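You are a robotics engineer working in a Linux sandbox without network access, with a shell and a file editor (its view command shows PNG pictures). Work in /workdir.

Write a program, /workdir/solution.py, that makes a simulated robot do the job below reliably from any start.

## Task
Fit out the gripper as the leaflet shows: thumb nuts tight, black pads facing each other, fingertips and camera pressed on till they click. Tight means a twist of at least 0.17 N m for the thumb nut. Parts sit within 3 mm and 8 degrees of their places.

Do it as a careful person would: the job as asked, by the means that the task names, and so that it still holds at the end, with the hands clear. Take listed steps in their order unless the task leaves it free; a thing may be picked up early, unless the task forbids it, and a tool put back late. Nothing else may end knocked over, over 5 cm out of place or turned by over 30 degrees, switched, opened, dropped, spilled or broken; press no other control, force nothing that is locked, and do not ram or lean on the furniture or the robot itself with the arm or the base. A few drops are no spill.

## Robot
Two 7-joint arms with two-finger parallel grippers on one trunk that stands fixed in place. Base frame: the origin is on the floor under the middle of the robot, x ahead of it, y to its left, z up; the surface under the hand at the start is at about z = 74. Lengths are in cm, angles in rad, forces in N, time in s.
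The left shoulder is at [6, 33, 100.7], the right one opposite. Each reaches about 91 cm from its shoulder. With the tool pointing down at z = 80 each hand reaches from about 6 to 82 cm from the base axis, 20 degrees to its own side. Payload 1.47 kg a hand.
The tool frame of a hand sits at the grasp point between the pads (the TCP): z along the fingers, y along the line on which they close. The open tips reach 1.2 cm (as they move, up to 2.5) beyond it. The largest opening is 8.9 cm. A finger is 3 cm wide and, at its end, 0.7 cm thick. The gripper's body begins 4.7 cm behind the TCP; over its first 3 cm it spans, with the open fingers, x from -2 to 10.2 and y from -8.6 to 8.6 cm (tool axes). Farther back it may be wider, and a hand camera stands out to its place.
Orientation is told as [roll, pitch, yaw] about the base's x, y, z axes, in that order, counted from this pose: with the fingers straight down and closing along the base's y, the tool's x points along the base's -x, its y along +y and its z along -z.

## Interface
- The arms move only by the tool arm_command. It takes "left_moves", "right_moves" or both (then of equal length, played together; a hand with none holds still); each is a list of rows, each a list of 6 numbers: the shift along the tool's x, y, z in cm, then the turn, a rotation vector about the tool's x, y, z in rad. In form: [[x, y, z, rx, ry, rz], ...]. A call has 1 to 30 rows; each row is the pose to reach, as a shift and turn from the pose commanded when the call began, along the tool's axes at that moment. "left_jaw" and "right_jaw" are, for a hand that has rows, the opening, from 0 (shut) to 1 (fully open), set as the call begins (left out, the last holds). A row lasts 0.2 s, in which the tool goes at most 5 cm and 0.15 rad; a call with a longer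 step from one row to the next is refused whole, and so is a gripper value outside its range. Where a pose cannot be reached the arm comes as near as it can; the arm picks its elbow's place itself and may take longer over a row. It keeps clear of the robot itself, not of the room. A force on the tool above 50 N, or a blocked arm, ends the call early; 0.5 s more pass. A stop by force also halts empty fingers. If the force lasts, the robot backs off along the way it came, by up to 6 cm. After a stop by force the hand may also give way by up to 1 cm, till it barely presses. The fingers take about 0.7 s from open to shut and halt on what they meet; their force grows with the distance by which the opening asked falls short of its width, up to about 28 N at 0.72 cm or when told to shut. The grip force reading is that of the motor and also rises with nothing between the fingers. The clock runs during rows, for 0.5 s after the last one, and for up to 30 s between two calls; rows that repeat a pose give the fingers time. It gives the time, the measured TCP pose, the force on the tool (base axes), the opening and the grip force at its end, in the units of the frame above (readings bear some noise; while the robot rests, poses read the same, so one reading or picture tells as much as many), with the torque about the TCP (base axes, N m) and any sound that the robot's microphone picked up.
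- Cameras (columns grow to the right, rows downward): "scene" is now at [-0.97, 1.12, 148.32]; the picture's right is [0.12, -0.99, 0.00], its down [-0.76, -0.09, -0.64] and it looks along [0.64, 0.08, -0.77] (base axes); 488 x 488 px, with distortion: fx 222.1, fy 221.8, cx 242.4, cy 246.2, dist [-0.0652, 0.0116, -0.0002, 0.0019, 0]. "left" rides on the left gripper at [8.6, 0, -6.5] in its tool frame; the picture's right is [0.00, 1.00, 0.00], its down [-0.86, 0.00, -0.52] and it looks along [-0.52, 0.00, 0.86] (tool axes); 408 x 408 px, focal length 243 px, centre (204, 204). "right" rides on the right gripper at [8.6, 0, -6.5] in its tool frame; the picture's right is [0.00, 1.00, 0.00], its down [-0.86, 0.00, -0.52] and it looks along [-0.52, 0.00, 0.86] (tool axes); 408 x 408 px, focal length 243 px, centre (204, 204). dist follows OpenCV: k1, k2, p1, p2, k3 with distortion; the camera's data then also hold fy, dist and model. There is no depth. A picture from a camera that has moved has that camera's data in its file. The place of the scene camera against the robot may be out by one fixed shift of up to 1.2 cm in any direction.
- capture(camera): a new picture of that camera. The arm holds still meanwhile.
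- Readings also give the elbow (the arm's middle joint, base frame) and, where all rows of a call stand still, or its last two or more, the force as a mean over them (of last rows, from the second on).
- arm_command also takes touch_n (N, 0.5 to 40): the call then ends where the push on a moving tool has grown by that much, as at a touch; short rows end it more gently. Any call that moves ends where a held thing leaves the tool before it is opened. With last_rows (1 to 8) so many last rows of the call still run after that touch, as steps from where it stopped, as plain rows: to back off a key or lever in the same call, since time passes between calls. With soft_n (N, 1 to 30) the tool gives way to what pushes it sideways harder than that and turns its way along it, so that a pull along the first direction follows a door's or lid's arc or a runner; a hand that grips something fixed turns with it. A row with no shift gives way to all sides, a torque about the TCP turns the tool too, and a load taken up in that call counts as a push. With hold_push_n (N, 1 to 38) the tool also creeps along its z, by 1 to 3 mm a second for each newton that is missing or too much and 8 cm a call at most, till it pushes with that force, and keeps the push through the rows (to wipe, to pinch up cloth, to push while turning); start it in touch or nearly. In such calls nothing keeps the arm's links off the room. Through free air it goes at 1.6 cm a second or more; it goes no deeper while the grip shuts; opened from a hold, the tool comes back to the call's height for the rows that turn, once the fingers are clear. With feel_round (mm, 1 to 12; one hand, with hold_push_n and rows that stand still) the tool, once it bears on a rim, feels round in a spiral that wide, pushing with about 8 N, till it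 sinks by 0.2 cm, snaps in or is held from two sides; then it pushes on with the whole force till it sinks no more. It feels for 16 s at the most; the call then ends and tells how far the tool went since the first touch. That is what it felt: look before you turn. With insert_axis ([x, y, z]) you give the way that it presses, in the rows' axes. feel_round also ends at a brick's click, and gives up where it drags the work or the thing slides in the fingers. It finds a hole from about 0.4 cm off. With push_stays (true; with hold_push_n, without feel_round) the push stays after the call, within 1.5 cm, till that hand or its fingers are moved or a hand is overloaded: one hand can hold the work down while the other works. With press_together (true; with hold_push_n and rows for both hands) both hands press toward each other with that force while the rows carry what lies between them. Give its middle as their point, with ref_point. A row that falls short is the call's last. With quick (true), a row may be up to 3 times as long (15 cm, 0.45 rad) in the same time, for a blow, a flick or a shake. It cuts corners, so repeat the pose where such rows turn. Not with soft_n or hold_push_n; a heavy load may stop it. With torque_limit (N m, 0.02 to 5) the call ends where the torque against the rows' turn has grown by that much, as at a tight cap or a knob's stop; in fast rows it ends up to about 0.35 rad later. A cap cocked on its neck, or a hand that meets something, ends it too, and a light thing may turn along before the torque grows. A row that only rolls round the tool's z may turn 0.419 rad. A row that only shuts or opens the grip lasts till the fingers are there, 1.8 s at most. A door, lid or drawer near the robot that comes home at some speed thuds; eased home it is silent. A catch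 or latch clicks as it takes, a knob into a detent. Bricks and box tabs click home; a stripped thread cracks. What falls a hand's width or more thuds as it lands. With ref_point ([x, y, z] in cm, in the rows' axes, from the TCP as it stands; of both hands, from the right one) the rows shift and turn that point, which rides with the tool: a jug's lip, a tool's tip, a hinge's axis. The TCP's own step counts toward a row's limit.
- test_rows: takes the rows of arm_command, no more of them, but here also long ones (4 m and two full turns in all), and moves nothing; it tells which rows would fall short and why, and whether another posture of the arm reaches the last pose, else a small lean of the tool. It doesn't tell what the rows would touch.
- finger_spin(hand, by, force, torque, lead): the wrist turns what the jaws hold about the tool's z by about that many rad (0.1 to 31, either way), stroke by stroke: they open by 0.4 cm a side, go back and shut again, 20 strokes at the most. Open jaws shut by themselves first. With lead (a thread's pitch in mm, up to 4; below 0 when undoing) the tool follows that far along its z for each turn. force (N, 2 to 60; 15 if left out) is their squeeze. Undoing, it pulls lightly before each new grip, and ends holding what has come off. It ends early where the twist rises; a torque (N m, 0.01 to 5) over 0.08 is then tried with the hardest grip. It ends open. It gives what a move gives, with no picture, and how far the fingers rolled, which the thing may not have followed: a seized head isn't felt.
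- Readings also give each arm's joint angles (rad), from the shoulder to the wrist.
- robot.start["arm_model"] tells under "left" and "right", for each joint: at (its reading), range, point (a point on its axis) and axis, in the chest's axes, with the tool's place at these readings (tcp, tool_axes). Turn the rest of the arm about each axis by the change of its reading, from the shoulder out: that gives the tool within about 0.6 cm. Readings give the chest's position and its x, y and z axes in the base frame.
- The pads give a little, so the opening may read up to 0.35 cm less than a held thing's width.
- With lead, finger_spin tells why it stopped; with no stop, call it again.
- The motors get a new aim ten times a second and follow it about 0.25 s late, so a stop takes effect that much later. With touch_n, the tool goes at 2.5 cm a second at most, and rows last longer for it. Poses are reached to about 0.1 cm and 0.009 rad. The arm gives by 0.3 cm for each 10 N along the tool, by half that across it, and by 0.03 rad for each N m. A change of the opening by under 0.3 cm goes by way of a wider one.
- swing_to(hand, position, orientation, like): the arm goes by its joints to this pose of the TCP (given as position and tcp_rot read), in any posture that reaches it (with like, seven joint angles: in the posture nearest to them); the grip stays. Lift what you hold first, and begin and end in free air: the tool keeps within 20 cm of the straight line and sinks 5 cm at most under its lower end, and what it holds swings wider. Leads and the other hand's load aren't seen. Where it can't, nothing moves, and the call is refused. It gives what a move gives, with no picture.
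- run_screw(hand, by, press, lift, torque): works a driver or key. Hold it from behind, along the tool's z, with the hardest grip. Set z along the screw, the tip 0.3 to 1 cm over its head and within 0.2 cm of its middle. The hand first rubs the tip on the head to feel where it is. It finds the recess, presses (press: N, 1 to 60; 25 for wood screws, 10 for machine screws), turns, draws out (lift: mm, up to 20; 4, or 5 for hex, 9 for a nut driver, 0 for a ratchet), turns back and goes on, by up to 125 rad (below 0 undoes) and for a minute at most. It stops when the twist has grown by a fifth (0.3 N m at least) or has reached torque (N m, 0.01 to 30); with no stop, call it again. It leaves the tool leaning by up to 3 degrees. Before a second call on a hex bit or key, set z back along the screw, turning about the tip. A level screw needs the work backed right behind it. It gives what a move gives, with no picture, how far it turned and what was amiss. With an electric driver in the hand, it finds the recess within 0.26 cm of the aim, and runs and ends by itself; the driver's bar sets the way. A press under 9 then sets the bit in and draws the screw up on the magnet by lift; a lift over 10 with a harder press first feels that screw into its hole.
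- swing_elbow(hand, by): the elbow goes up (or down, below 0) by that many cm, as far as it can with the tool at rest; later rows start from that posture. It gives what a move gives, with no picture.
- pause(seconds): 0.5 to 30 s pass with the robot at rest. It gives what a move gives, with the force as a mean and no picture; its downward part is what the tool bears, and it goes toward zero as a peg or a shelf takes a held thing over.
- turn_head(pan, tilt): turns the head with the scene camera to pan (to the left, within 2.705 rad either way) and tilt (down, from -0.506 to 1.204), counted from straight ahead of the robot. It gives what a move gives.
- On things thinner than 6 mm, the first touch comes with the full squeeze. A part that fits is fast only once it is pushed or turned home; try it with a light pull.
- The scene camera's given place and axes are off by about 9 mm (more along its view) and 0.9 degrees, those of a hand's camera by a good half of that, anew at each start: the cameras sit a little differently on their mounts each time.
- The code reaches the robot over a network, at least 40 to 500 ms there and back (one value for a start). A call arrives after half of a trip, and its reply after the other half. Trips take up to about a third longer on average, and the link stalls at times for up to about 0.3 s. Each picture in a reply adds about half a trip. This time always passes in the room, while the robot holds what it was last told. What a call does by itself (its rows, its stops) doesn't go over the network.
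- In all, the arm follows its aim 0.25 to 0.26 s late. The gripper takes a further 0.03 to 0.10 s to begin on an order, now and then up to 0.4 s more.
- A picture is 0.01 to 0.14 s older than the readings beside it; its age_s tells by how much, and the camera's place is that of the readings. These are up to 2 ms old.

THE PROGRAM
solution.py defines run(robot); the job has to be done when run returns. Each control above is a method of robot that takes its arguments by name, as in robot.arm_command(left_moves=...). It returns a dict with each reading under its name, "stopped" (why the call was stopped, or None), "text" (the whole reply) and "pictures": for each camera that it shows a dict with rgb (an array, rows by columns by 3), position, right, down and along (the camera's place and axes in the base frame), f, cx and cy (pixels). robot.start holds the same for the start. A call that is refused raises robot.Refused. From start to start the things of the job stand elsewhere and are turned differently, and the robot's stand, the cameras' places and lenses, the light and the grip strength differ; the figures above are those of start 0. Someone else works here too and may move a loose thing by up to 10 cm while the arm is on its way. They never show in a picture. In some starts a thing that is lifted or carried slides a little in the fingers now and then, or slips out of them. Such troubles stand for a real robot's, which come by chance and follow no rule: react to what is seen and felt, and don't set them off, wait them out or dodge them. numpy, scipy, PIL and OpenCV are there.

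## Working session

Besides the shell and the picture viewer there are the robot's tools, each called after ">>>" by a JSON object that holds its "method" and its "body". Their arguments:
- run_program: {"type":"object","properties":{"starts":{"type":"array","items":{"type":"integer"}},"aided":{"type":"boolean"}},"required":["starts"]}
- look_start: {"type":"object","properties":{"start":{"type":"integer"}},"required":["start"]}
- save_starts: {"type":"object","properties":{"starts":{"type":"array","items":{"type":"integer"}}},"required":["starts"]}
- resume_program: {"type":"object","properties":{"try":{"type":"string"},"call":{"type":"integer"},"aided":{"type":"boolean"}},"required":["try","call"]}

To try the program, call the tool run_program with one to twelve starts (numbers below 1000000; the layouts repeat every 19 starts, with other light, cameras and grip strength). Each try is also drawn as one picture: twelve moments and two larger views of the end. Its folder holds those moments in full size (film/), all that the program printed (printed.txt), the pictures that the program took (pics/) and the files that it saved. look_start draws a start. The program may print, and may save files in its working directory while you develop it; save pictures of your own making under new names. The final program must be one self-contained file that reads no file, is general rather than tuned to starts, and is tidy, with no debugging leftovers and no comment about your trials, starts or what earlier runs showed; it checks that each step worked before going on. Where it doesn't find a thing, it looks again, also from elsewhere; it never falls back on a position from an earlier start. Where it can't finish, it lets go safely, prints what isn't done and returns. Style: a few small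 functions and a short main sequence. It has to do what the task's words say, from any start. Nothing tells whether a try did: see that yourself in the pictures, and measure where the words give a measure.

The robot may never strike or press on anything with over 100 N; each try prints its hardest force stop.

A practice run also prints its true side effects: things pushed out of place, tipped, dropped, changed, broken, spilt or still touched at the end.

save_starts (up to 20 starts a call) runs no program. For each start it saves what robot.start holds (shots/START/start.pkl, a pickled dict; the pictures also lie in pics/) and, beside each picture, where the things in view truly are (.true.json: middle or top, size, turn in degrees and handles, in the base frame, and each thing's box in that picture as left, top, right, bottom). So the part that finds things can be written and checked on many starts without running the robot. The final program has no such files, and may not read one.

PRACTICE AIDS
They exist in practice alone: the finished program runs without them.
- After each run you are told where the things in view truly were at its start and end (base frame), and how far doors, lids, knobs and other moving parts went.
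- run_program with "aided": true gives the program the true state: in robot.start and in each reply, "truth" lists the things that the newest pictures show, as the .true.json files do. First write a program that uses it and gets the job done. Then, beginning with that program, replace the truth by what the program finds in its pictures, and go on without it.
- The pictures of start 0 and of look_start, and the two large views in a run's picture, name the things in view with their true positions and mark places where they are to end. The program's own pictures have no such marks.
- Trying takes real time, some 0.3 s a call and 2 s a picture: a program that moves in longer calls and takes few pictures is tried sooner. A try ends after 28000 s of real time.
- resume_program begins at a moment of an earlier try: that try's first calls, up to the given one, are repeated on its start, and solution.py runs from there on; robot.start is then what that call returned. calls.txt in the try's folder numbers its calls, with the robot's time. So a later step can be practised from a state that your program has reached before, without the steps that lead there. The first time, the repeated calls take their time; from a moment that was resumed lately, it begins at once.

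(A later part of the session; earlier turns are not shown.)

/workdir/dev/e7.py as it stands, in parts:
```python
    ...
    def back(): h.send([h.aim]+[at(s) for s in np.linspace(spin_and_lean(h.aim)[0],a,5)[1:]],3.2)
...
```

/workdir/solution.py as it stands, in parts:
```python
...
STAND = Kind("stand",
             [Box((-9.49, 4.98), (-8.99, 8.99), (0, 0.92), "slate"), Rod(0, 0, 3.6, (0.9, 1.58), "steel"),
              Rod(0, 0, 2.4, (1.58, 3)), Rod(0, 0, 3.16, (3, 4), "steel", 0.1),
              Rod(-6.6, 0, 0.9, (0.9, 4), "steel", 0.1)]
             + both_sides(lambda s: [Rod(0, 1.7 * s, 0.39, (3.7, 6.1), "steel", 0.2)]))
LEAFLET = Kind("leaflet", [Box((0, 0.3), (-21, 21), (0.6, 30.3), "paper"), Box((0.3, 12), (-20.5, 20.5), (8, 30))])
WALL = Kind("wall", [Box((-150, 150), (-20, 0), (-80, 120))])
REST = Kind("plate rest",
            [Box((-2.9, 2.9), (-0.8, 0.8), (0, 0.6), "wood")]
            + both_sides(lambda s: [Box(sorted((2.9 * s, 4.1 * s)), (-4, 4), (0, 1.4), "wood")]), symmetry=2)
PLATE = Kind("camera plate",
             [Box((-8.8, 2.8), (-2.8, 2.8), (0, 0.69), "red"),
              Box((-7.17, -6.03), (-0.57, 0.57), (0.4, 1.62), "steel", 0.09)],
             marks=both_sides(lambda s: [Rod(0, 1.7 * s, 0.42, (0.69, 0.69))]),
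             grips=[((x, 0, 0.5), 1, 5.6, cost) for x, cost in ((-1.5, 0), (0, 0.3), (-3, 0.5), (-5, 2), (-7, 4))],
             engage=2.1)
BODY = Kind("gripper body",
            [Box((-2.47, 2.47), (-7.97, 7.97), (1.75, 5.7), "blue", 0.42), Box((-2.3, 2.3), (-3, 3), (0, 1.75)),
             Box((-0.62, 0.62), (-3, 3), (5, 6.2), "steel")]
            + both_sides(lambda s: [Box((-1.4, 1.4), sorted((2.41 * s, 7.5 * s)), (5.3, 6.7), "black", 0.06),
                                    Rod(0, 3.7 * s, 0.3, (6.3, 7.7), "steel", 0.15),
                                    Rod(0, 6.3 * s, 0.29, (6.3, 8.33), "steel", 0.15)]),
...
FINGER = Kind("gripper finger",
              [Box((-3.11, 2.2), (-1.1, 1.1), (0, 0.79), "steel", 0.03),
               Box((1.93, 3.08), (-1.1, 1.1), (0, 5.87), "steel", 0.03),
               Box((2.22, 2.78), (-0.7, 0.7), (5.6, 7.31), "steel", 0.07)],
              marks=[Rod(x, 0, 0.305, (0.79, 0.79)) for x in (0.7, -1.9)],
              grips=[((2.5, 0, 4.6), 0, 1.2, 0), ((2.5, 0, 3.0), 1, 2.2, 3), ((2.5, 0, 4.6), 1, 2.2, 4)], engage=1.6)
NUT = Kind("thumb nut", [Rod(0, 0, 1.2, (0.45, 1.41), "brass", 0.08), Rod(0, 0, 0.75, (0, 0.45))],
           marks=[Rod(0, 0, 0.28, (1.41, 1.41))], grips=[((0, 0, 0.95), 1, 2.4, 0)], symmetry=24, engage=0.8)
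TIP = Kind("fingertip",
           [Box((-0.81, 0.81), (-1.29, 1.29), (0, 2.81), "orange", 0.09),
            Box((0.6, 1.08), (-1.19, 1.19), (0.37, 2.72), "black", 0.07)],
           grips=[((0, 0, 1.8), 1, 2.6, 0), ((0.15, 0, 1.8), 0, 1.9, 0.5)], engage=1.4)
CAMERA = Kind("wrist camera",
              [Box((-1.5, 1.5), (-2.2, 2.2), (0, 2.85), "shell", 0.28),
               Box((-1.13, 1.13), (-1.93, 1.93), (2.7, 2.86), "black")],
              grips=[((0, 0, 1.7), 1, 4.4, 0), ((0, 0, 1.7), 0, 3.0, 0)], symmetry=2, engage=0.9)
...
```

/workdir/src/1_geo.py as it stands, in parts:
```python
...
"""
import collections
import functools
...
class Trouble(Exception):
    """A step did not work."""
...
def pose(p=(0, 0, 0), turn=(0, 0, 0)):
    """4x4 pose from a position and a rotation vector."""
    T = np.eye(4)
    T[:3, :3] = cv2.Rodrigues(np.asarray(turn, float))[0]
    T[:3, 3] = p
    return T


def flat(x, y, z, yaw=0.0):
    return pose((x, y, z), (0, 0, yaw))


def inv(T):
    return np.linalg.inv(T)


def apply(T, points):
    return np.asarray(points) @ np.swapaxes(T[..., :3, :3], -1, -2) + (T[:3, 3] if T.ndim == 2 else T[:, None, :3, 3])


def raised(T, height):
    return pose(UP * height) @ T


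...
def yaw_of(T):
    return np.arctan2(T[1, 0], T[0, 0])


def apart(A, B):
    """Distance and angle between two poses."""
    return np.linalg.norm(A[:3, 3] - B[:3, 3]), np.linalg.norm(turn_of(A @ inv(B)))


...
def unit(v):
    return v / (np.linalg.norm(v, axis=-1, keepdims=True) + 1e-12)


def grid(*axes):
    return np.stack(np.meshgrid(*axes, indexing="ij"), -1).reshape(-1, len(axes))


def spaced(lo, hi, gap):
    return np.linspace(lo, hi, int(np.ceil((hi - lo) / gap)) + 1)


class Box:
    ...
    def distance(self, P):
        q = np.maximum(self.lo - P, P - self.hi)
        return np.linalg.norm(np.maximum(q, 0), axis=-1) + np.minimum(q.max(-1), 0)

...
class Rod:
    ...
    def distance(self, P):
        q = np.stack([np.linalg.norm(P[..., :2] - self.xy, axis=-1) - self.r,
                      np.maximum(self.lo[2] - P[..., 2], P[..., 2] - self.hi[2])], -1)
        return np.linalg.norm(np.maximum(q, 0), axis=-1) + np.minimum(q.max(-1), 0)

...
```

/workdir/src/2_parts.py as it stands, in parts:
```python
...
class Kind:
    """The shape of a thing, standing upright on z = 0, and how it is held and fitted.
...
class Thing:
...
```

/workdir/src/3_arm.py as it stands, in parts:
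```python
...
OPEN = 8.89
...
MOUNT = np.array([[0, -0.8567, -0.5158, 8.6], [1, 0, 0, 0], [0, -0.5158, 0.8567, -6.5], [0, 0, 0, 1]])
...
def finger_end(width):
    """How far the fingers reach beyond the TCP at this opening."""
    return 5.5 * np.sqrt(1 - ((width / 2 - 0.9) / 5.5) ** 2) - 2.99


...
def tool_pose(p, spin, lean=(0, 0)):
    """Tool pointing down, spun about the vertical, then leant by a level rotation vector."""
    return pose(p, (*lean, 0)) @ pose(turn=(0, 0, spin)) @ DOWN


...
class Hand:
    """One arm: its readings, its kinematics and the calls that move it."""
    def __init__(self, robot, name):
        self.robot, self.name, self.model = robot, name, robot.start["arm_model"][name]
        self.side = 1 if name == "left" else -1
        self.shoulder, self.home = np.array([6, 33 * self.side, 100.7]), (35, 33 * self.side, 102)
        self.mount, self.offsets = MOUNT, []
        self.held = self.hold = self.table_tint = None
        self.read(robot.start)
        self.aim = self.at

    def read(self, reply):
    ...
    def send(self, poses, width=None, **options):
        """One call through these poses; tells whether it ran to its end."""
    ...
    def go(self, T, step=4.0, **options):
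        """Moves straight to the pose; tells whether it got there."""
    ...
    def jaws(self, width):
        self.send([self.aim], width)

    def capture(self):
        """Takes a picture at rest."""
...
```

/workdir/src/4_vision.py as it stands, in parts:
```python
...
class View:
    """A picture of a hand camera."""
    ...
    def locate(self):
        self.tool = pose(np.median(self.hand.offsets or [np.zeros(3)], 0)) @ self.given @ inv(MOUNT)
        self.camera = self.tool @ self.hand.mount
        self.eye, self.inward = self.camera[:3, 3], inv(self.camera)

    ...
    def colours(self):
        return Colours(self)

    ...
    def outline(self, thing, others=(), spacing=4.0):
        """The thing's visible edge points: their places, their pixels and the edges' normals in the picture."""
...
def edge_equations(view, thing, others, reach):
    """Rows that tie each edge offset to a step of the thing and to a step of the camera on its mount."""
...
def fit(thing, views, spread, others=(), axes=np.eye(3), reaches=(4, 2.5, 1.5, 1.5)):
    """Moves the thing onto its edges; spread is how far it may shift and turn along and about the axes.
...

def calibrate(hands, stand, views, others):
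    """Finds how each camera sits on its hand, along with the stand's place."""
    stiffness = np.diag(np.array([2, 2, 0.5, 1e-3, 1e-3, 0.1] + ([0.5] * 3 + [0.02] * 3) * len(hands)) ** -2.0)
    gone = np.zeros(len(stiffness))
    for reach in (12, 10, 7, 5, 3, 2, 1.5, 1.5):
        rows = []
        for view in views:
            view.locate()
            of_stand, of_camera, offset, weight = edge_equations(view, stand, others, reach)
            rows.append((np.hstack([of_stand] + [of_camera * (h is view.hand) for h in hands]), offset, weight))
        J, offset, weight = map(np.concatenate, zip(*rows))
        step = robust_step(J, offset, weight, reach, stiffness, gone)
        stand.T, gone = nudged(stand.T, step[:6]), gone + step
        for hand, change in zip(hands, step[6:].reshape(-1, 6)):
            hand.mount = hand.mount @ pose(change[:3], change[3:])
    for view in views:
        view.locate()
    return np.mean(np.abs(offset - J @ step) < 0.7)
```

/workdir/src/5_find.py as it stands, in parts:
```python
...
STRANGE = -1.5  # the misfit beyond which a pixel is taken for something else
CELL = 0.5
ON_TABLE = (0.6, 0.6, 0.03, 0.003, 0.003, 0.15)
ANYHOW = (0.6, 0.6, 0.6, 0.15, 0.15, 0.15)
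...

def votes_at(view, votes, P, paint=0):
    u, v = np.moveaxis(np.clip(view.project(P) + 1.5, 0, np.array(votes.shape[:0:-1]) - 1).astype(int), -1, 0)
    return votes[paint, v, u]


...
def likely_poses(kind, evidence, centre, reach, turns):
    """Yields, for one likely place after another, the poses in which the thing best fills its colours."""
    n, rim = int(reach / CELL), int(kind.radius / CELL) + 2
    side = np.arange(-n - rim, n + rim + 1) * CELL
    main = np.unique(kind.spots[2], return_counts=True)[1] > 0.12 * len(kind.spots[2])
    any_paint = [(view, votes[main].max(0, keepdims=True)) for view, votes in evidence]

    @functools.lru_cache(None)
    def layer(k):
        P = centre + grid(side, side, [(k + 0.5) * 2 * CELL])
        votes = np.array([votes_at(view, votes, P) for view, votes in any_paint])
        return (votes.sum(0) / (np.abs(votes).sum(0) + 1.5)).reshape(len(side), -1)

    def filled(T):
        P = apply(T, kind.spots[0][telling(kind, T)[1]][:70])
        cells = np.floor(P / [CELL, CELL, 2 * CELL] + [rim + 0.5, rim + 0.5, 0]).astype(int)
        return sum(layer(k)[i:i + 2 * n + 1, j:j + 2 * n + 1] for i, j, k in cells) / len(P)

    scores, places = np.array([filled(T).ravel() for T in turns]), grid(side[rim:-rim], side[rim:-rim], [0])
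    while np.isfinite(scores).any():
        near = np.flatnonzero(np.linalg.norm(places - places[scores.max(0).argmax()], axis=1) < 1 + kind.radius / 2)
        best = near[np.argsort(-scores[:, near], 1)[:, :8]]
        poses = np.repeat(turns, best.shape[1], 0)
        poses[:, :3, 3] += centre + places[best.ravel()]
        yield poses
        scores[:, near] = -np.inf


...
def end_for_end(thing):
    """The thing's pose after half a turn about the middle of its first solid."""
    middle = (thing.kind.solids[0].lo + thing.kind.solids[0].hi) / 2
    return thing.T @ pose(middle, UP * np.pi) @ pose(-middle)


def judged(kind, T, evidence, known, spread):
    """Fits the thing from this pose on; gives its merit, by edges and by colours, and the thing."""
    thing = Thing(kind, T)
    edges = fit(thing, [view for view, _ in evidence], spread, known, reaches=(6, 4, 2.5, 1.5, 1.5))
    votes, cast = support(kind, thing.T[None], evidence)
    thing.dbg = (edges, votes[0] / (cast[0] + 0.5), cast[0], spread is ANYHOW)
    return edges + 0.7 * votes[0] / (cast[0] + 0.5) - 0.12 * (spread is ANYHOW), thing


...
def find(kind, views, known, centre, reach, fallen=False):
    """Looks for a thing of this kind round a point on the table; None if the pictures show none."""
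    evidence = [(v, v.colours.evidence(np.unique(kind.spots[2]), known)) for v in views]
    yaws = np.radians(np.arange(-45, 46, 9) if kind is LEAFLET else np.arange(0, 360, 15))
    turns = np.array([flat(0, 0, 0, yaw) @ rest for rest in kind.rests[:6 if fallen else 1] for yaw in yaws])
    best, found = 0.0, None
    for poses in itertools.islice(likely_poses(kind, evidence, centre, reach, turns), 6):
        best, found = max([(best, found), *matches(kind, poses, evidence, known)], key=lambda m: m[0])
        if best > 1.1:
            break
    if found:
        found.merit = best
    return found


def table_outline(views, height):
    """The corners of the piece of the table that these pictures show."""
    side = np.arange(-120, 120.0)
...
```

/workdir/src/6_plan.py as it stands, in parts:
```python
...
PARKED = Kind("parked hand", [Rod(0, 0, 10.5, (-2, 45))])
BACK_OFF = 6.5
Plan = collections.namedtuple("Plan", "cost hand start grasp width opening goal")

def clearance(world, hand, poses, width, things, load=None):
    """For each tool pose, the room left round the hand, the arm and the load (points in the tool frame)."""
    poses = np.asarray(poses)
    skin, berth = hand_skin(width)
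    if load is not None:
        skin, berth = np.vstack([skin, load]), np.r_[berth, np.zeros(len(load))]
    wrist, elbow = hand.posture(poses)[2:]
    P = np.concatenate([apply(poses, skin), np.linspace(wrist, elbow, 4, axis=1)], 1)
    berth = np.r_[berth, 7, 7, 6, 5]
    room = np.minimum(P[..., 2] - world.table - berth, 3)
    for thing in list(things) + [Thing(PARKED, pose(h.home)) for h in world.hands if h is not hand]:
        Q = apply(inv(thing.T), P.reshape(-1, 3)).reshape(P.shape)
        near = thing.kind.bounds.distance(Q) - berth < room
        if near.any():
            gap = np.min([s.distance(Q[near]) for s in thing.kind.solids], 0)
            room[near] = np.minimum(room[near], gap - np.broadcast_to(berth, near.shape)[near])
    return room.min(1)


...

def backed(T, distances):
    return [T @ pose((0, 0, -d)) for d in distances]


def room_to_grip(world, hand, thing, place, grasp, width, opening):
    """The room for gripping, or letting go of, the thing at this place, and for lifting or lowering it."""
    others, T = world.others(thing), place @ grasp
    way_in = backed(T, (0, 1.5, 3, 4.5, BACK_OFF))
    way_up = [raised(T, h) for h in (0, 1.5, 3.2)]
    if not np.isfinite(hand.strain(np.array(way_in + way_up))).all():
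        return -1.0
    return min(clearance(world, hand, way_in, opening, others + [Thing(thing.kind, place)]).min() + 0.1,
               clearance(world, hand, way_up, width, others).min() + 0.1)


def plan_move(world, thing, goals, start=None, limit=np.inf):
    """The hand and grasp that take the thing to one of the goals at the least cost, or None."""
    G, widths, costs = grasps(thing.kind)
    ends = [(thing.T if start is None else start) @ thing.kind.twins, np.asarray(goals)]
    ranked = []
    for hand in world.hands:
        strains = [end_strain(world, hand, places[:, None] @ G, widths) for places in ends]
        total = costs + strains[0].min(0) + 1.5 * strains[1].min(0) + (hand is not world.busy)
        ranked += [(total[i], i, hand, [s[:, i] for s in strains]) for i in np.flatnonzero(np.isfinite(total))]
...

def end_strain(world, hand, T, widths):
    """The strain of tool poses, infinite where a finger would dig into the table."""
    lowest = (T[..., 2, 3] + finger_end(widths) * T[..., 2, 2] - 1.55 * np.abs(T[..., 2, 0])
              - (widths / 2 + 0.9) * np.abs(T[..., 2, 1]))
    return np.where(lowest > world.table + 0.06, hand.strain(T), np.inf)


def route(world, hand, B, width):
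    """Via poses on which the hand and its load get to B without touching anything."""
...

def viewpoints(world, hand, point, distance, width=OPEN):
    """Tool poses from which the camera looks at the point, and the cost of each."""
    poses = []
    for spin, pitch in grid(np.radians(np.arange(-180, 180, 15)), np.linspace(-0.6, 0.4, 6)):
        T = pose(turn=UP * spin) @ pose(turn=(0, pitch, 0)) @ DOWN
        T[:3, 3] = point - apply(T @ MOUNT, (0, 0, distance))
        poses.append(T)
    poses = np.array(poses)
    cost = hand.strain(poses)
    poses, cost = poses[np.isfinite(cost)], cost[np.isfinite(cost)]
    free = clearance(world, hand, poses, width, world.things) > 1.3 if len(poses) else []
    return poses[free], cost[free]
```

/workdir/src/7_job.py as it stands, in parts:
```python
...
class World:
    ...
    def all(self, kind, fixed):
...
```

View /workdir/tmp/a.png

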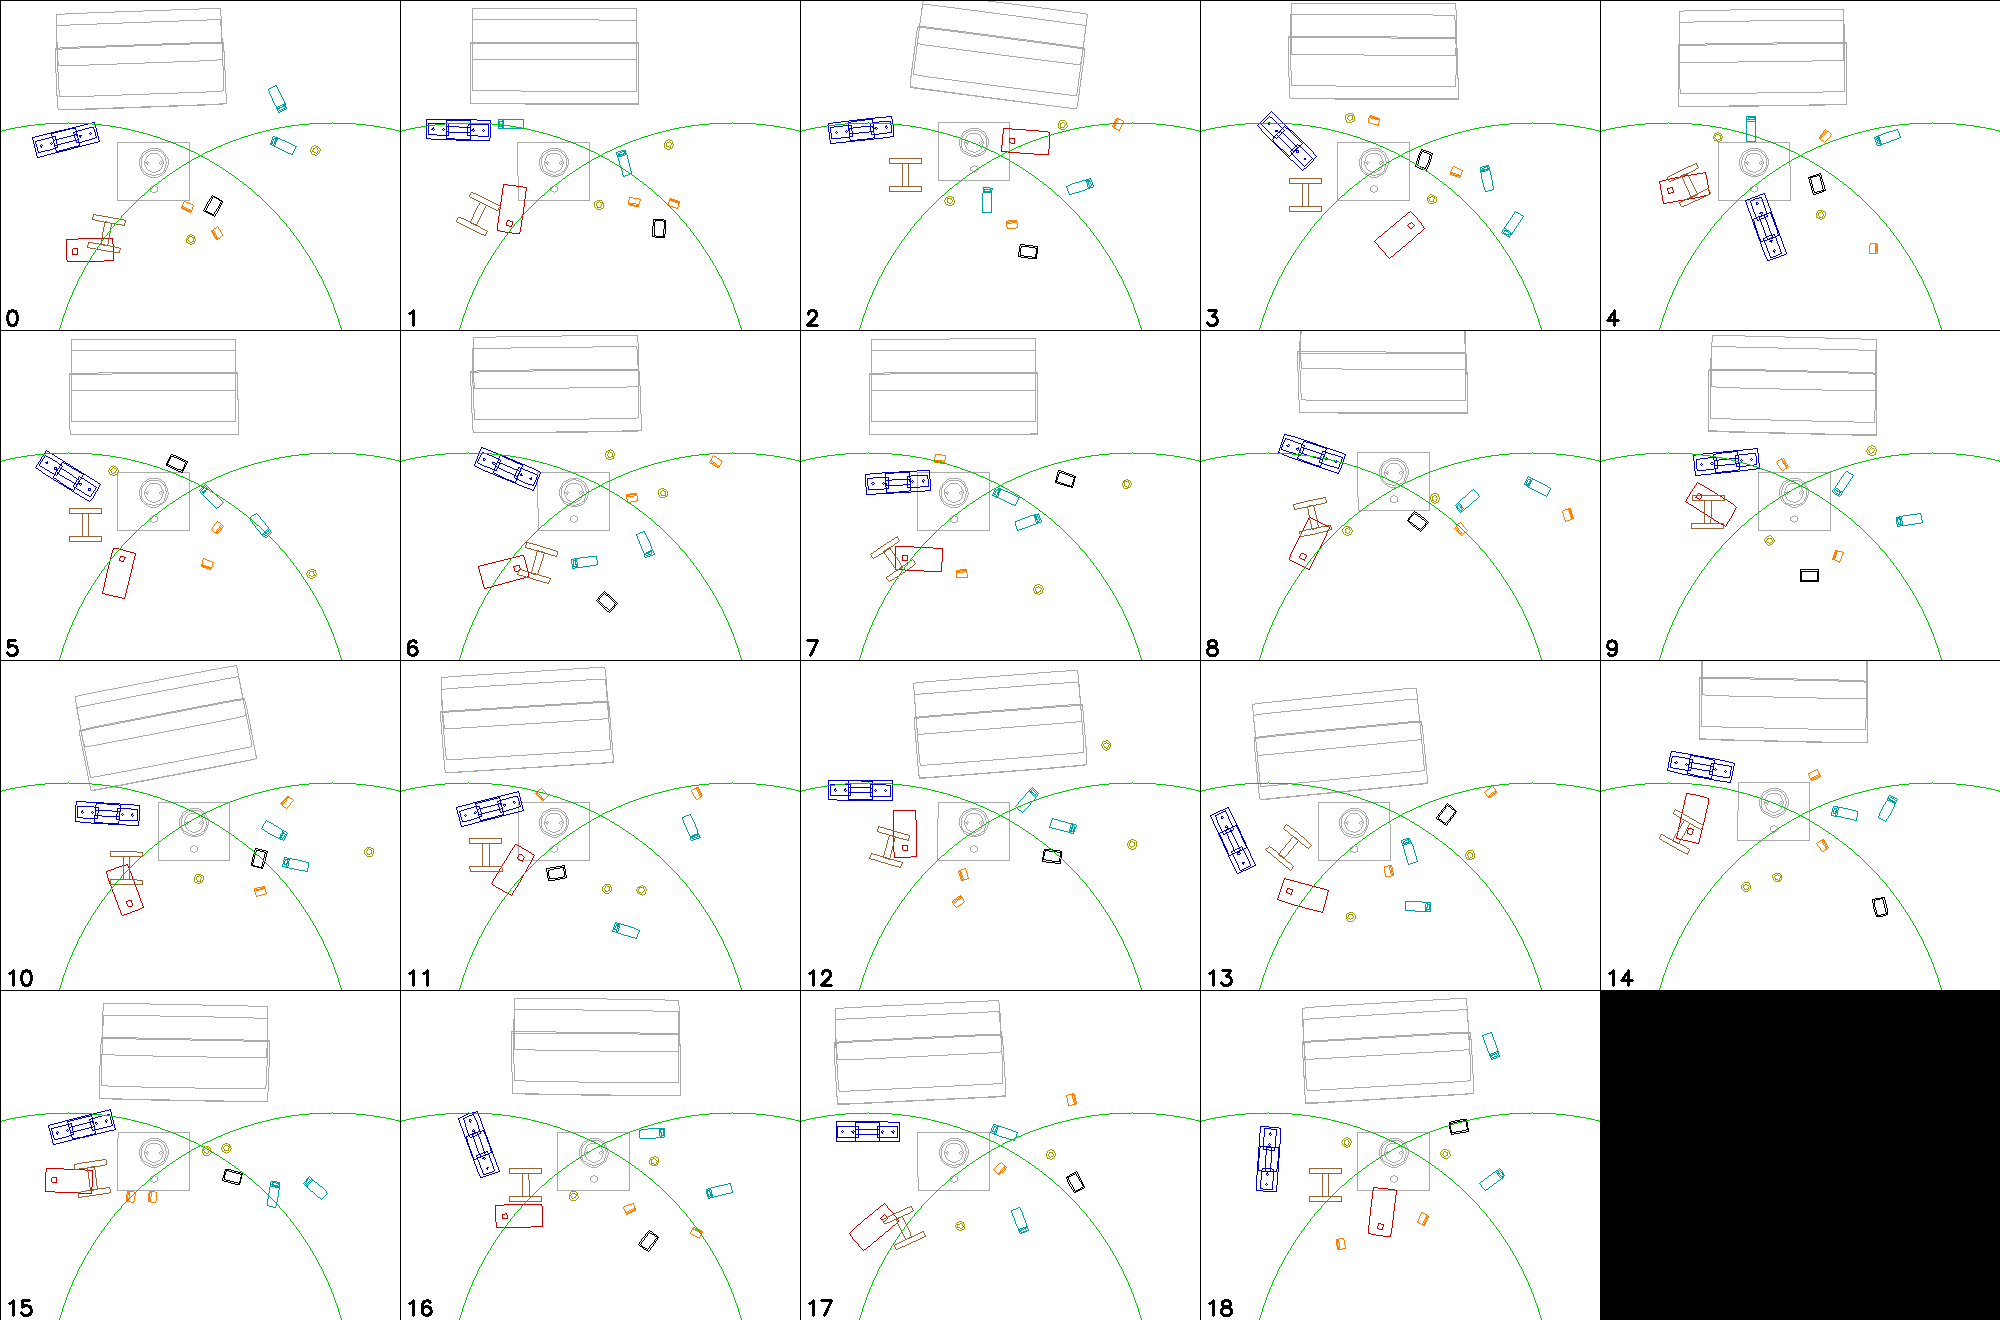

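```bash
cd /workdir; cp -r src tmp/src_v3; python3 - <<'E'
import re
p='src/5_find.py'; s=open(p).read()
s=s.replace("    thing.dbg = (edges, votes[0] / (cast[0] + 0.5), cast[0], spread is ANYHOW)\n","")
s=s.replace('''    """Looks for a thing of this kind round a point on the table; None if the pictures show none."""
    evidence = [(v, v.colours.evidence(np.unique(kind.spots[2]), known)) for v in views]
''','''    """The best match for a thing of this kind round a point on the table: its merit, and the thing or None."""
    evidence = evidence_of(kind, views, known)
''')
s=s.replace('''    if found:
        found.merit = best
    return found
''','''    return best, found


def refit(thing, views, known, table):
    """The thing as it now shows at its old place, flat on the table or else as it was, and the merit."""
    kind, evidence = thing.kind, evidence_of(thing.kind, views, known)
    rest = max(kind.rests, key=lambda R: R[2, :3] @ thing.T[2, :3])
    level = judged(kind, flat(*thing.middle[:2], table, yaw_of(thing.T @ inv(rest))) @ rest, evidence, known, ON_TABLE)
    return max(level, judged(kind, thing.T, evidence, known, ANYHOW), key=lambda m: m[0])
''')
s=s.replace("if best > 1.1:","if best > SURE:")
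s=s.replace("CELL = 0.5\n","SURE, FAIR = 1.1, 0.9  # merits of a match\nCELL = 0.5\n")
s=s.replace('''def votes_at(view''','''def evidence_of(kind, views, known):
    return [(view, view.colours.evidence(np.unique(kind.spots[2]), known)) for view in views]


def votes_at(view''')
open(p,'w').write(s.rstrip('\n')+'\n\n\n')

p='src/6_plan.py'; s=open(p).read()
s=s.replace('''BACK_OFF = 6.5
''','''CLUTTER = Kind("room for unseen things", [Box((20, 120), (-80, 80), (0, 8.5))])
BACK_OFF = 6.5
''')
s=s.replace("for thing in list(things) + [Thing(PARKED, pose(h.home)) for h in world.hands if h is not hand]:","for thing in things + world.walls + [Thing(PARKED, pose(h.home)) for h in world.hands if h is not hand]:")
a=s.index("@functools.lru_cache(None)\ndef grasps"); b=s.index("def backed")
s=s[:a]+'''@functools.lru_cache(None)
def grasps(kind, rough):
    """Tool poses in the thing's frame, with the width between the pads and a cost; rough ones may be canted."""
    found = []
    ways = [(depth, aside, 0) for depth in (1.5, 1.1, 0.7, 0.25) for aside in (0, -0.7, 0.7)]
    ways += [(depth, 0, cant) for depth in (1.1, 0.25) for cant in (-0.3, -0.18, 0.18, 0.3) if rough]
    for (middle, axis, width, cost), sign in itertools.product(kind.grips, (-1, 1)):
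        for angle, (depth, aside, cant) in itertools.product(np.radians(np.arange(-180, 180, 10)), ways):
            y = sign * np.eye(3)[axis]
            z = pose(turn=y * angle)[:3, :3] @ np.eye(3)[axis - 1 if axis else 2]
            G = pose(middle)
            G[:3, :3] = np.c_[np.cross(y, z), y, z]
            G = G @ pose(turn=(cant, 0, 0)) @ pose((-aside, 0, depth - finger_end(width)))
            found.append((G, width + 3 * abs(cant), cost + abs(aside) + 1.2 * (1.5 - depth) + 30 * abs(cant)))
    return [np.array(column) for column in zip(*found)]


'''+s[b:]
a=s.index("def plan_move"); b=s.index("def end_strain")
s=s[:a]+'''def plan_move(world, thing, goals, turn=0.0, rough=False):
    """The hand and grasp that take the thing to one of the goals, and can turn it there; None if none does."""
    G, widths, costs = grasps(thing.kind, rough)
    turns = [flat(0, 0, 0, -angle) for angle in spaced(0, turn, 0.41)]
    ends = [(thing.T @ thing.kind.twins)[:, None], np.asarray(goals)[:, None] @ turns]
    ranked = []
    for hand in world.hands:
        strains = [end_strain(world, hand, places[:, :, None] @ G, widths).max(1) for places in ends]
        total = costs + strains[0].min(0) + 1.5 * strains[1].min(0) + (hand is not world.busy)
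        ranked += [(total[i], i, hand, [s[:, i] for s in strains]) for i in np.flatnonzero(np.isfinite(total))]
    best = None
    for bound, i, hand, strains in sorted(ranked, key=lambda r: r[:2])[:400]:
        if best and bound > best.cost - 0.3:
            break
        for slack in (1.8, 0.9):
            cost, chosen = costs[i] + (hand is not world.busy) + 1.5 * (slack < 1), []
            for places, strain, weight in zip(ends, strains, (1, 1.5)):
                for k in np.argsort(strain)[:min(8, np.isfinite(strain).sum())]:
                    if all(room_to_grip(world, hand, thing, T, G[i], widths[i], slack) > 0 for T in places[k]):
                        cost += weight * strain[k]
                        chosen.append(places[k, 0])
                        break
                else:
                    break
            if len(chosen) == 2:
                if not best or cost < best.cost:
                    best = Plan(cost, thing, hand, chosen[0], G[i], widths[i], slack, chosen[1], turn)
                break
    return best


def plan_fitting(world, thing, seat):
    """The plan that takes the thing straight to its seat, or None. A nut needs room for strokes there."""
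    turns = (1.6, 1.2, 0.8) if thing.kind is NUT else (0,)
    return next(filter(None, (plan_move(world, thing, seat @ thing.kind.twins, turn) for turn in turns)), None)


def free_spots(world, thing):
    """Two places on the table, one on either side, that are clear and within easy reach."""
    P = grid(np.arange(36, 66, 2.0), np.arange(-36, 38, 2.0), [world.table + 0.5])
    room = [t.kind.distance(apply(inv(t.T), P)) for t in world.others(thing) + world.walls]
    room += [[cv2.pointPolygonTest(world.outline, p[:2].tolist(), True) + 2 for p in P]]
    room = np.minimum(np.min(room, 0) - thing.kind.radius, 7)
    merits = [room - 0.15 * np.linalg.norm(P[:, :2] - (48, y), axis=1) for y in (-12, 12)]
    return [P[m.argmax(), :2] for m in merits]


def plan_shift(world, thing, seat):
    """The plan that sets the thing down on a free spot, as nearly as it can in the way that it will sit."""
    kind = thing.kind
    lying = np.argmax([rest[2, :3] @ thing.T[2, :3] for rest in kind.rests])
    spots, yaws = free_spots(world, thing), yaw_of(seat) + np.radians(np.arange(-180, 180, 20))
    choices = [([0], yaws[7:12], False), ([0], yaws, False)]
    choices += [([k for k in range(1, 5) if k != lying], yaws, False)] * int(lying > 0) + [([lying], yaws, True)]
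    for faces, angles, rough in choices:
        goals = [flat(*p, world.table, yaw) @ kind.rests[k] for p in spots for yaw in angles for k in faces]
        plan = plan_move(world, thing, goals, rough=rough)
        if plan:
            return plan
    return None


'''+s[b:]
s=s.replace('"cost hand start grasp width opening goal"','"cost thing hand start grasp width slack goal turn"')
s=s.replace("def room_to_grip(world, hand, thing, place, grasp, width, opening):","def room_to_grip(world, hand, thing, place, grasp, width, slack):")
s=s.replace('''    return min(clearance(world, hand, way_in, opening, others + [Thing(thing.kind, place)]).min() + 0.1,
               clearance(world, hand, way_up, width, others).min() + 0.1)
''','''    room = clearance(world, hand, way_in, width + slack, others + [Thing(thing.kind, place)]).min()
    return min(room, clearance(world, hand, way_up, width, others).min()) if room > 0 else room
''')
s=s.replace('''def viewpoints(world, hand, point, distance, width=OPEN):''','''def viewpoints(world, hand, point, distance):''')
s=s.replace('''    free = clearance(world, hand, poses, width, world.things) > 1.3 if len(poses) else []
''','''    things = world.things + [Thing(CLUTTER, flat(0, 0, world.table))]
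    free = clearance(world, hand, poses, OPEN, things) > 1.3 if len(poses) else []
''')
open(p,'w').write(s.rstrip('\n')+'\n\n\n')
E
rm src/7_job.py
cat > src/7_look.py <<'E'
# ---------------------------------------------------------------- going and looking

TABLE_MIDDLE, TABLE_REACH = (65, 0), 50


class World:
    """The two hands and all that is known about the table."""

    def __init__(self, robot):
        self.robot, self.table, self.outline = robot, 74.0, None
        self.hands = [Hand(robot, "left"), Hand(robot, "right")]
        self.things, self.walls, self.busy = [], [], None

    def others(self, thing):
        return [t for t in self.things if t is not thing]

    def loose(self, kind):
        return [t for t in self.things if t.kind is kind and not t.fixed]

    def spot(self, xy):
        return np.array([*xy[:2], self.table])


def travel(world, hand, T, width=None):
    """Takes the hand to the pose, after parking the other one."""
    if world.busy not in (None, hand):
        park(world, world.busy)
    world.busy = hand
    for via in route(world, hand, T, hand.width if width is None else max(width, hand.width)):
        if not hand.go(via, 2.5 if hand.held else 4.0, width=width):
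            raise Trouble(f"the {hand.name} hand was stopped on its way")


def park(world, hand):
    world.busy = hand
    travel(world, hand, tool_pose(hand.home, np.pi + np.clip(hand.roll, -2.2, 2.2)))
    world.busy = None


def sight(bearing, dip):
    return np.array([np.cos(bearing) * np.cos(dip), np.sin(bearing) * np.cos(dip), -np.sin(dip)])


def bearing_to(hand, point):
    return np.arctan2(*(point - hand.shoulder)[1::-1])


def look(world, hand, point, distance, along):
    """Takes a picture of the point, looking as nearly as it can along the given direction."""
    choices = []
    for farther in (0, 5, 12):
        poses, cost = viewpoints(world, hand, point, distance + farther)
        off = np.arccos(np.clip((poses @ MOUNT)[:, :3, 2] @ unit(along), -1, 1))
        choices += zip(0.1 * cost + off + 0.06 * farther, poses)
    if not choices:
        raise Trouble("there is no place to look from")
    T = min(choices, key=lambda c: c[0])[1]
    travel(world, hand, T)
    hand.jaws(OPEN)
    return hand.capture()


def look_round(world, point, distance=26):
    """Pictures of the point from three sides, by the hand that is best placed."""
    hand = min(world.hands, key=lambda h: np.linalg.norm(point - h.shoulder) - 6 * (h is world.busy))
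    ahead = bearing_to(hand, point)
    return [look(world, hand, point, distance, sight(ahead + turn, dip))
            for turn, dip in ((-1, 0.95), (0, 1.25), (1, 0.95))]


def overview(world, hand):
    """Pictures of this hand's half of the table."""
    return [look(world, hand, world.spot((x, y * hand.side)), 36, sight(bearing * hand.side, 1.05))
            for x, y, bearing in ((52, 24, 0), (76, 26, 0), (48, 0, -0.6))]


def round_the_stand(world, hand, stand):
    ahead = bearing_to(hand, stand.middle)
    return [look(world, hand, stand.middle, 25, sight(ahead + turn * hand.side, dip))
            for turn, dip in ((1.3, 1.1), (0.4, 0.65), (-0.3, 1.3), (-1.2, 0.9))]


def mark_table(world, views):
    """Notes where the table is, and takes its right edge for a wall."""
    world.outline = table_outline(views, world.table)
    world.walls = [Thing(WALL, flat(0, min(world.outline[:, 1].min() + 1.5, -48), world.table))]


def seek(world, kind, views, centre, reach, fallen=False):
    """Finds a thing of this kind, taking more pictures, and then looking farther off, until it is sure."""
    elsewhere = sorted(grid((48, 68, 88), (-28, 0, 28)), key=lambda p: np.linalg.norm(p - centre[:2]))
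    doubted = []
    while True:
        merit, thing = find(kind, views, world.things, world.spot(centre), reach, fallen)
        if merit > SURE:
            return thing
        if merit > 0.4 and len(doubted) < 5 and all(np.linalg.norm(thing.middle - p) > 4 for p in doubted):
            doubted.append(thing.middle)
            views += look_round(world, thing.middle, 22 + thing.kind.radius)
            merit, thing = find(kind, views, world.things, world.spot(thing.middle), 5, kind is not LEAFLET)
            if merit > FAIR:
                return thing
        elif elsewhere:
            views += look_round(world, world.spot(elsewhere.pop(0)), 32)
            reach = min(reach + 12, TABLE_REACH)
        else:
            raise Trouble(f"a {kind.name} was not found")


def find_stand(world, views):
    """Finds the stand and calibrates the cameras on it; None if its edges don't fit."""
    stand = find(STAND, views, [], world.spot(TABLE_MIDDLE), 45)[1]
    leaflet = find(LEAFLET, views, [stand], world.spot(TABLE_MIDDLE), 55)[1] if stand else None
    if not leaflet:
        return None
    world.things = [stand, leaflet]
    for hand in world.hands[::-1]:
        views += round_the_stand(world, hand, stand)
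    stand = find(STAND, views, [], world.spot(stand.middle), 8)[1] or stand
    trials = []
    for T in (stand.T, end_for_end(stand)):
        trial = Thing(STAND, T, fixed=True)
        trials.append((calibrate(world.hands, trial, views), trial, [hand.mount for hand in world.hands]))
    share, stand, mounts = max(trials, key=lambda t: t[0])
    for hand, mount in zip(world.hands, mounts):
        hand.mount = mount
    for view in views:
        view.locate()
    return stand if share > 0.68 else None


def learn_scene(world):
    """Finds the stand, then all the other things."""
    left, right = world.hands
    views = [View(hand, world.robot.start["pictures"][hand.name]) for hand in world.hands]
    park(world, right)
    views.append(right.capture())
    mark_table(world, views)
    for _ in range(3):
        views += overview(world, left) + overview(world, right)
        mark_table(world, views)
        stand = find_stand(world, views)
        if stand:
            break
        views += look_round(world, world.spot(TABLE_MIDDLE), 38)
    else:
        raise Trouble("the stand was not found")
    world.table, world.things = stand.T[2, 3], [stand]
    mark_table(world, views)
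    for kind in (LEAFLET, BODY, PLATE, REST, CAMERA, TIP, TIP, NUT, NUT, FINGER, FINGER):
        world.things.append(seek(world, kind, views, TABLE_MIDDLE, TABLE_REACH))
    return stand


def find_again(world, thing, fallen):
    """Finds a thing that is no longer where it was."""
    world.things.remove(thing)
    views = look_round(world, world.spot(thing.middle), 32)
    thing.T = seek(world, thing.kind, views, thing.middle, 16, fallen).T
    world.things.append(thing)


E
python3 - <<'E'
p='/workdir/src/4_vision.py'; s=open(p).read()
s=s.replace("def calibrate(hands, stand, views, others):","def calibrate(hands, stand, views):")
s=s.replace("    gone = np.zeros(len(stiffness))\n    for reach in (12","    gone = np.zeros(len(stiffness))\n    for hand in hands:\n        hand.mount = MOUNT\n    for reach in (12")
s=s.replace("edge_equations(view, stand, others, reach)","edge_equations(view, stand, (), reach)")
s=s.replace("    for view in views:\n        view.locate()\n    return np.mean","    return np.mean")
open(p,'w').write(s)
E
cat > src/8_job.py <<'E'
# ---------------------------------------------------------------- handling a part

ON_PINS = (0.1, 0.1, 0.02, 0.002, 0.002, 0.03)
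IN_HAND = (0.08, 0.05, 0.08, 0.01, 0.03, 0.01)
SLID = (0.3, 0.05, 0.3, 0.02, 0.12, 0.02)
SEATED = (0.2, 0.2, 0.3, 0.03, 0.03, 0.05)


class Moved(Trouble):
    """A thing is not where it was."""


def confirm(world, thing, view):
    """Checks in this picture that the thing is still at its place, and corrects the place."""
    merit, seen = refit(thing, [view], world.others(thing), world.table)
    if merit < 0.75:
        raise Moved(f"the {thing.kind.name} is not where it was")
    return seen.T


def pick(world, plan):
    """Looks at the thing from afar and from close by, grips it and lifts it."""
    thing, hand = plan.thing, plan.hand
    thing.T = plan.start
    far = look(world, hand, thing.middle, 24, (thing.T @ plan.grasp @ MOUNT)[:3, 2])
    confirm(world, thing, far)
    travel(world, hand, *backed(thing.T @ plan.grasp, [BACK_OFF]), plan.width + plan.slack)
    near = hand.capture()
    confirm(world, thing, near)
    thing.T = refit(thing, [far, near], world.others(thing), world.table)[1].T
    if room_to_grip(world, hand, thing, thing.T, plan.grasp, plan.width, plan.slack) < -0.15:
        raise Trouble(f"there is no room to grip the {thing.kind.name} this way")
    if not hand.go(thing.T @ plan.grasp, 2.0, touch_n=6):
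        raise Moved(f"the hand met something on its way to the {thing.kind.name}")
    hand.jaws(max(0, plan.width - 2))
    if not -1.2 < hand.width - plan.width < 0.5 or hand.width < 0.5:
        raise Moved(f"the {thing.kind.name} is not between the fingers")
    hand.held, hand.hold, hand.grip = thing, inv(thing.T) @ hand.at, hand.width
    hand.go(raised(hand.aim, 3.2), 1.5)


def held_at(hand):
    """The pose of the held thing."""
    hand.held.T = hand.at @ inv(hand.hold)
    if hand.width < hand.grip - 0.6:
        raise Trouble(f"the {hand.held.kind.name} slipped out of the fingers")
    return hand.held.T


def see_hold(world, hand):
    """Looks how the held thing sits in the fingers; gives the picture."""
    thing, view = hand.held, hand.capture()
    held_at(hand)
    thing.T, axes, others = view.tool @ inv(hand.hold), view.tool[:3, :3], world.others(thing)
    start = thing.T
    best = fit(thing, [view], IN_HAND, others, axes)
    if best < 0.6:
        for x, z, angle in grid((-0.5, 0, 0.5), (-0.4, 0.2, 0.8), (-0.2, 0, 0.2)):
            trial = Thing(thing.kind, view.tool @ pose((x, 0, z), (0, angle, 0)) @ inv(view.tool) @ start)
            share = fit(trial, [view], SLID, others, axes, (7, 4, 2.5, 1.5, 1.5)) - 0.08
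            if share > best:
                best, thing.T = share, trial.T
    hand.hold = inv(thing.T) @ view.tool
    return view


def lower(hand, depth, force, **options):
    """Goes straight down until it has to push so hard; tells whether it met anything."""
    return not hand.go(raised(hand.aim, -depth), 0.4, touch_n=force, **options)


def let_go(hand, opening):
    """Eases off, opens the fingers and draws them back."""
    if hand.held:
        hand.held.T = hand.at @ inv(hand.hold)
    hand.send([hand.at])
    hand.jaws(opening)
    hand.held = None
    hand.go(*backed(hand.aim, [BACK_OFF]), 2.0, touch_n=12)


def set_down(world, hand, goal, opening):
    """Stands the held thing on the table."""
    thing = hand.held
    travel(world, hand, raised(goal, 3) @ hand.hold)
    see_hold(world, hand)
    hand.go(raised(goal, 2) @ hand.hold)
    lower(hand, 3.2, 3)
    held_at(hand)
    let_go(hand, opening)
    thing.T = confirm(world, thing, hand.capture())


def put_aside(world, hand):
    """Sets the held thing down on a free spot, whichever way the hand can."""
    thing = hand.held
    rest = max(thing.kind.rests, key=lambda R: R[2, :3] @ held_at(hand)[2, :3])
    goals = [flat(*p, world.table, yaw) @ rest for p in free_spots(world, thing) for yaw in spaced(0, 6, 0.3)]
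    goal = min(goals, key=lambda T: hand.strain(T @ hand.hold))
    hand.go(raised(hand.aim, 3.2), 1.5, touch_n=15)
    set_down(world, hand, goal, hand.grip + 1.8)


def recover(world, thing, trouble):
    """After a mishap, empties the hand and gets to know where the thing is."""
    hand, dropped = world.busy, False
    print("Trying again:", trouble)
    if hand and hand.held and hand.width > hand.grip - 0.6:
        put_aside(world, hand)
        return
    if hand and hand.held:
        thing.T, hand.held, dropped = hand.at @ inv(hand.hold), None, True
    if dropped or isinstance(trouble, Moved):
        hand.jaws(min(hand.width + 1.5, OPEN))
        hand.go(*backed(hand.aim, [3]), 2.0, touch_n=12)
        find_again(world, thing, True)


def shift(world, thing, seat):
    """Brings the thing to a spot from which it is easier to fit."""
    plan = plan_shift(world, thing, seat)
    if not plan:
        raise Trouble(f"the {thing.kind.name} cannot be gripped where it lies")
    pick(world, plan)
    set_down(world, plan.hand, plan.goal, plan.width + plan.slack)


# ---------------------------------------------------------------- fitting the parts

def hover(world, hand, support, seat):
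    """Brings the held thing just over its pins, by sight of both; gives the seat's pose."""
    thing = hand.held
    travel(world, hand, raised(support.T @ seat, thing.kind.engage + 1.2) @ hand.hold)
    for k in range(4):
        view = see_hold(world, hand)
        if support.kind is not STAND:
            fit(support, [view], ON_PINS, world.things, reaches=(3, 2, 1.5))
        above = raised(support.T @ seat, thing.kind.engage + 0.4)
        off, turned = apart(above, thing.T)
        target = above @ inv(thing.T) @ hand.aim
        if clearance(world, hand, [raised(target, -thing.kind.engage - 0.4)], hand.width, world.others(thing)) < -0.3:
            raise Trouble(f"the {thing.kind.name} sits badly in the fingers")
        hand.go(target)
        if k and off < 0.15 and turned < 0.03:
            break
    return support.T @ seat


def insert(world, hand, support, seat):
    """Lowers the held thing over its pins; a fingertip or the camera is pressed on until it clicks."""
    kind = hand.held.kind
    force, gap = {NUT: (4, 0.78), TIP: (18, 0.35), CAMERA: (18, 0.35)}.get(kind, (10, 0.3))
    for attempt in range(3):
        goal = hover(world, hand, support, seat)
        lower(hand, kind.engage + 1 + 0.12 * force, force)
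        clicked = bool(hand.reply.get("heard"))
        if attempt and held_at(hand)[2, 3] - goal[2, 3] > gap:
            hand.send([hand.aim] * 2, hold_push_n=force, feel_round=3, insert_axis=(-hand.aim[2, :3]).tolist())
            clicked |= bool(hand.reply.get("heard"))
        if held_at(hand)[2, 3] - goal[2, 3] < gap and (clicked or kind not in (TIP, CAMERA)):
            return goal
        hand.go(raised(hand.at, kind.engage + 1.2), 1.0, touch_n=15)
    raise Trouble(f"the {kind.name} does not go on")


def tighten(hand, plan, goal):
    """Runs the nut down its stud, stroke by stroke, and tightens it."""
    hold = hand.hold

    def arc(first, last, step, height=0.1):
        return [raised(goal, height) @ flat(0, 0, 0, -a) @ hold for a in spaced(0, 1, step / abs(last - first))[1:]
                * (last - first) + first]

    def turned():
        return -yaw_of(inv(goal) @ hand.aim @ inv(hold))

    def stroke(limit, step):
        if turned() > 0.01:
            hand.send([hand.aim] + arc(turned(), 0, 0.14), plan.width + 0.8)
        hand.send([hand.aim] * 2, 0)
        return not hand.send(arc(0, plan.turn, step), torque_limit=limit)

    hand.send(arc(0, plan.turn, 0.14, held_at(hand)[2, 3] - goal[2, 3] - 0.1), torque_limit=0.2)
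    total = turned()
    while total < 60:
        stiff = stroke(0.2, 0.14)
        total += turned()
        if stiff and total > 20:
            stroke(0.3, 0.06)
            if any(stroke(limit, 0.06) and turned() < 0.6 for limit in (0.3, 0.25, 0.21)):
                return
        total += 0.5 * stiff
    raise Trouble("the thumb nut does not get tight")


def check_seat(world, hand, thing, goal):
    """Checks by sight that the thing sits at its place."""
    views = [hand.capture()]
    for _ in range(2):
        trials = [Thing(thing.kind, raised(goal, height)) for height in (0, 0.4, 0.8, 1.3)]
        shares = [fit(trial, views, SEATED, world.others(thing)) for trial in trials]
        off, turned = apart(trials[np.argmax(shares)].T, goal)
        if max(shares) > 0.45 and off < 0.25 and turned < 0.12:
            thing.T, thing.fixed = goal, True
            return
        views += look_round(world, thing.middle, 22)
    raise Moved(f"the {thing.kind.name} does not sit at its place")


def fit_part(world, kind, support, seat):
    """Fetches a part of this kind and fits it on its support; gives the part."""
    shifted = set()
    for _ in range(10):
        plans = [(plan_fitting(world, thing, support.T @ seat), thing) for thing in world.loose(kind)]
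        plan, thing = min(plans, key=lambda p: p[0].cost if p[0] else np.inf)
        try:
            if not plan or (plan.cost > 12 and thing not in shifted and plan_shift(world, thing, support.T @ seat)):
                shift(world, thing, support.T @ seat)
                shifted.add(thing)
                continue
            pick(world, plan)
            goal = insert(world, plan.hand, support, inv(support.T) @ plan.goal)
            if kind is NUT:
                tighten(plan.hand, plan, goal)
            let_go(plan.hand, plan.width + plan.slack)
            check_seat(world, plan.hand, thing, goal)
            return thing
        except Trouble as trouble:
            recover(world, thing, trouble)
    raise Trouble(f"the {kind.name} could not be fitted")


# The leaflet's steps: the part, the step whose part it sits on (0 is the stand) and its seat on that part.
STEPS = ([(PLATE, 0, flat(0, 0, 4)), (BODY, 0, flat(0, 0, 4.7))]
         + [(FINGER, 2, flat(0, 4.4 * s, 6.7, -s * np.pi / 2)) for s in (1, -1)]
         + [(NUT, 2, flat(0, 6.3 * s, 7.5)) for s in (1, -1)]
         + [(TIP, finger, flat(2.5, 0, 5.9)) for finger in (3, 4)] + [(CAMERA, 1, flat(-6.6, 0, 0.7))])


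def shut_in(world, stand):
    """The first part that could not be gripped when its turn comes, with its seat; None if all can."""
    future, seats = copy.copy(world), [stand.T]
    future.things = list(world.things)
    for kind, support, seat in STEPS:
        seats.append(seats[support] @ seat)
        thing = next((t for t in future.loose(kind) if plan_shift(future, t, seats[-1])), None)
        if not thing:
            thing = future.loose(kind)[0]
            if plan_shift(world, thing, seats[-1]):
                return thing, seats[-1]
        future.things = future.others(thing) + [Thing(kind, seats[-1], fixed=True)]
    return None


def clear_the_way(world, stand):
    """Brings forward the parts that the growing gripper would shut in."""
    for _ in range(8):
        found = shut_in(world, stand)
        if not found:
            return
        try:
            shift(world, *found)
        except Trouble as trouble:
            recover(world, found[0], trouble)


def run(robot):
    world, fitted = World(robot), []
    try:
        fitted.append(learn_scene(world))
        clear_the_way(world, fitted[0])
        for kind, support, seat in STEPS:
            fitted.append(fit_part(world, kind, fitted[support], seat))
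    except Trouble as trouble:
        print(f"Stopped, as {trouble}. Not fitted:", ", ".join(s[0].name for s in STEPS[max(len(fitted) - 1, 0):]))
    if world.busy:
        park(world, world.busy)
E
sed -i 's/^import collections$/import collections\nimport copy/' src/1_geo.py
sed -i 's/self.held = self.hold = self.table_tint = None/self.held = self.hold = self.grip = self.table_tint = None/' src/3_arm.py
python3 dev/build.py; grep -n "heard" runs/019*/printed.txt | head -3
```

```text
10:   [233 arm_co] heard: snap
12:   keys ['stopped', 'text', 'time', 'chest position', 'chest axes', 'head pan, tilt', 'heard', 'truth', 'pictures']
```

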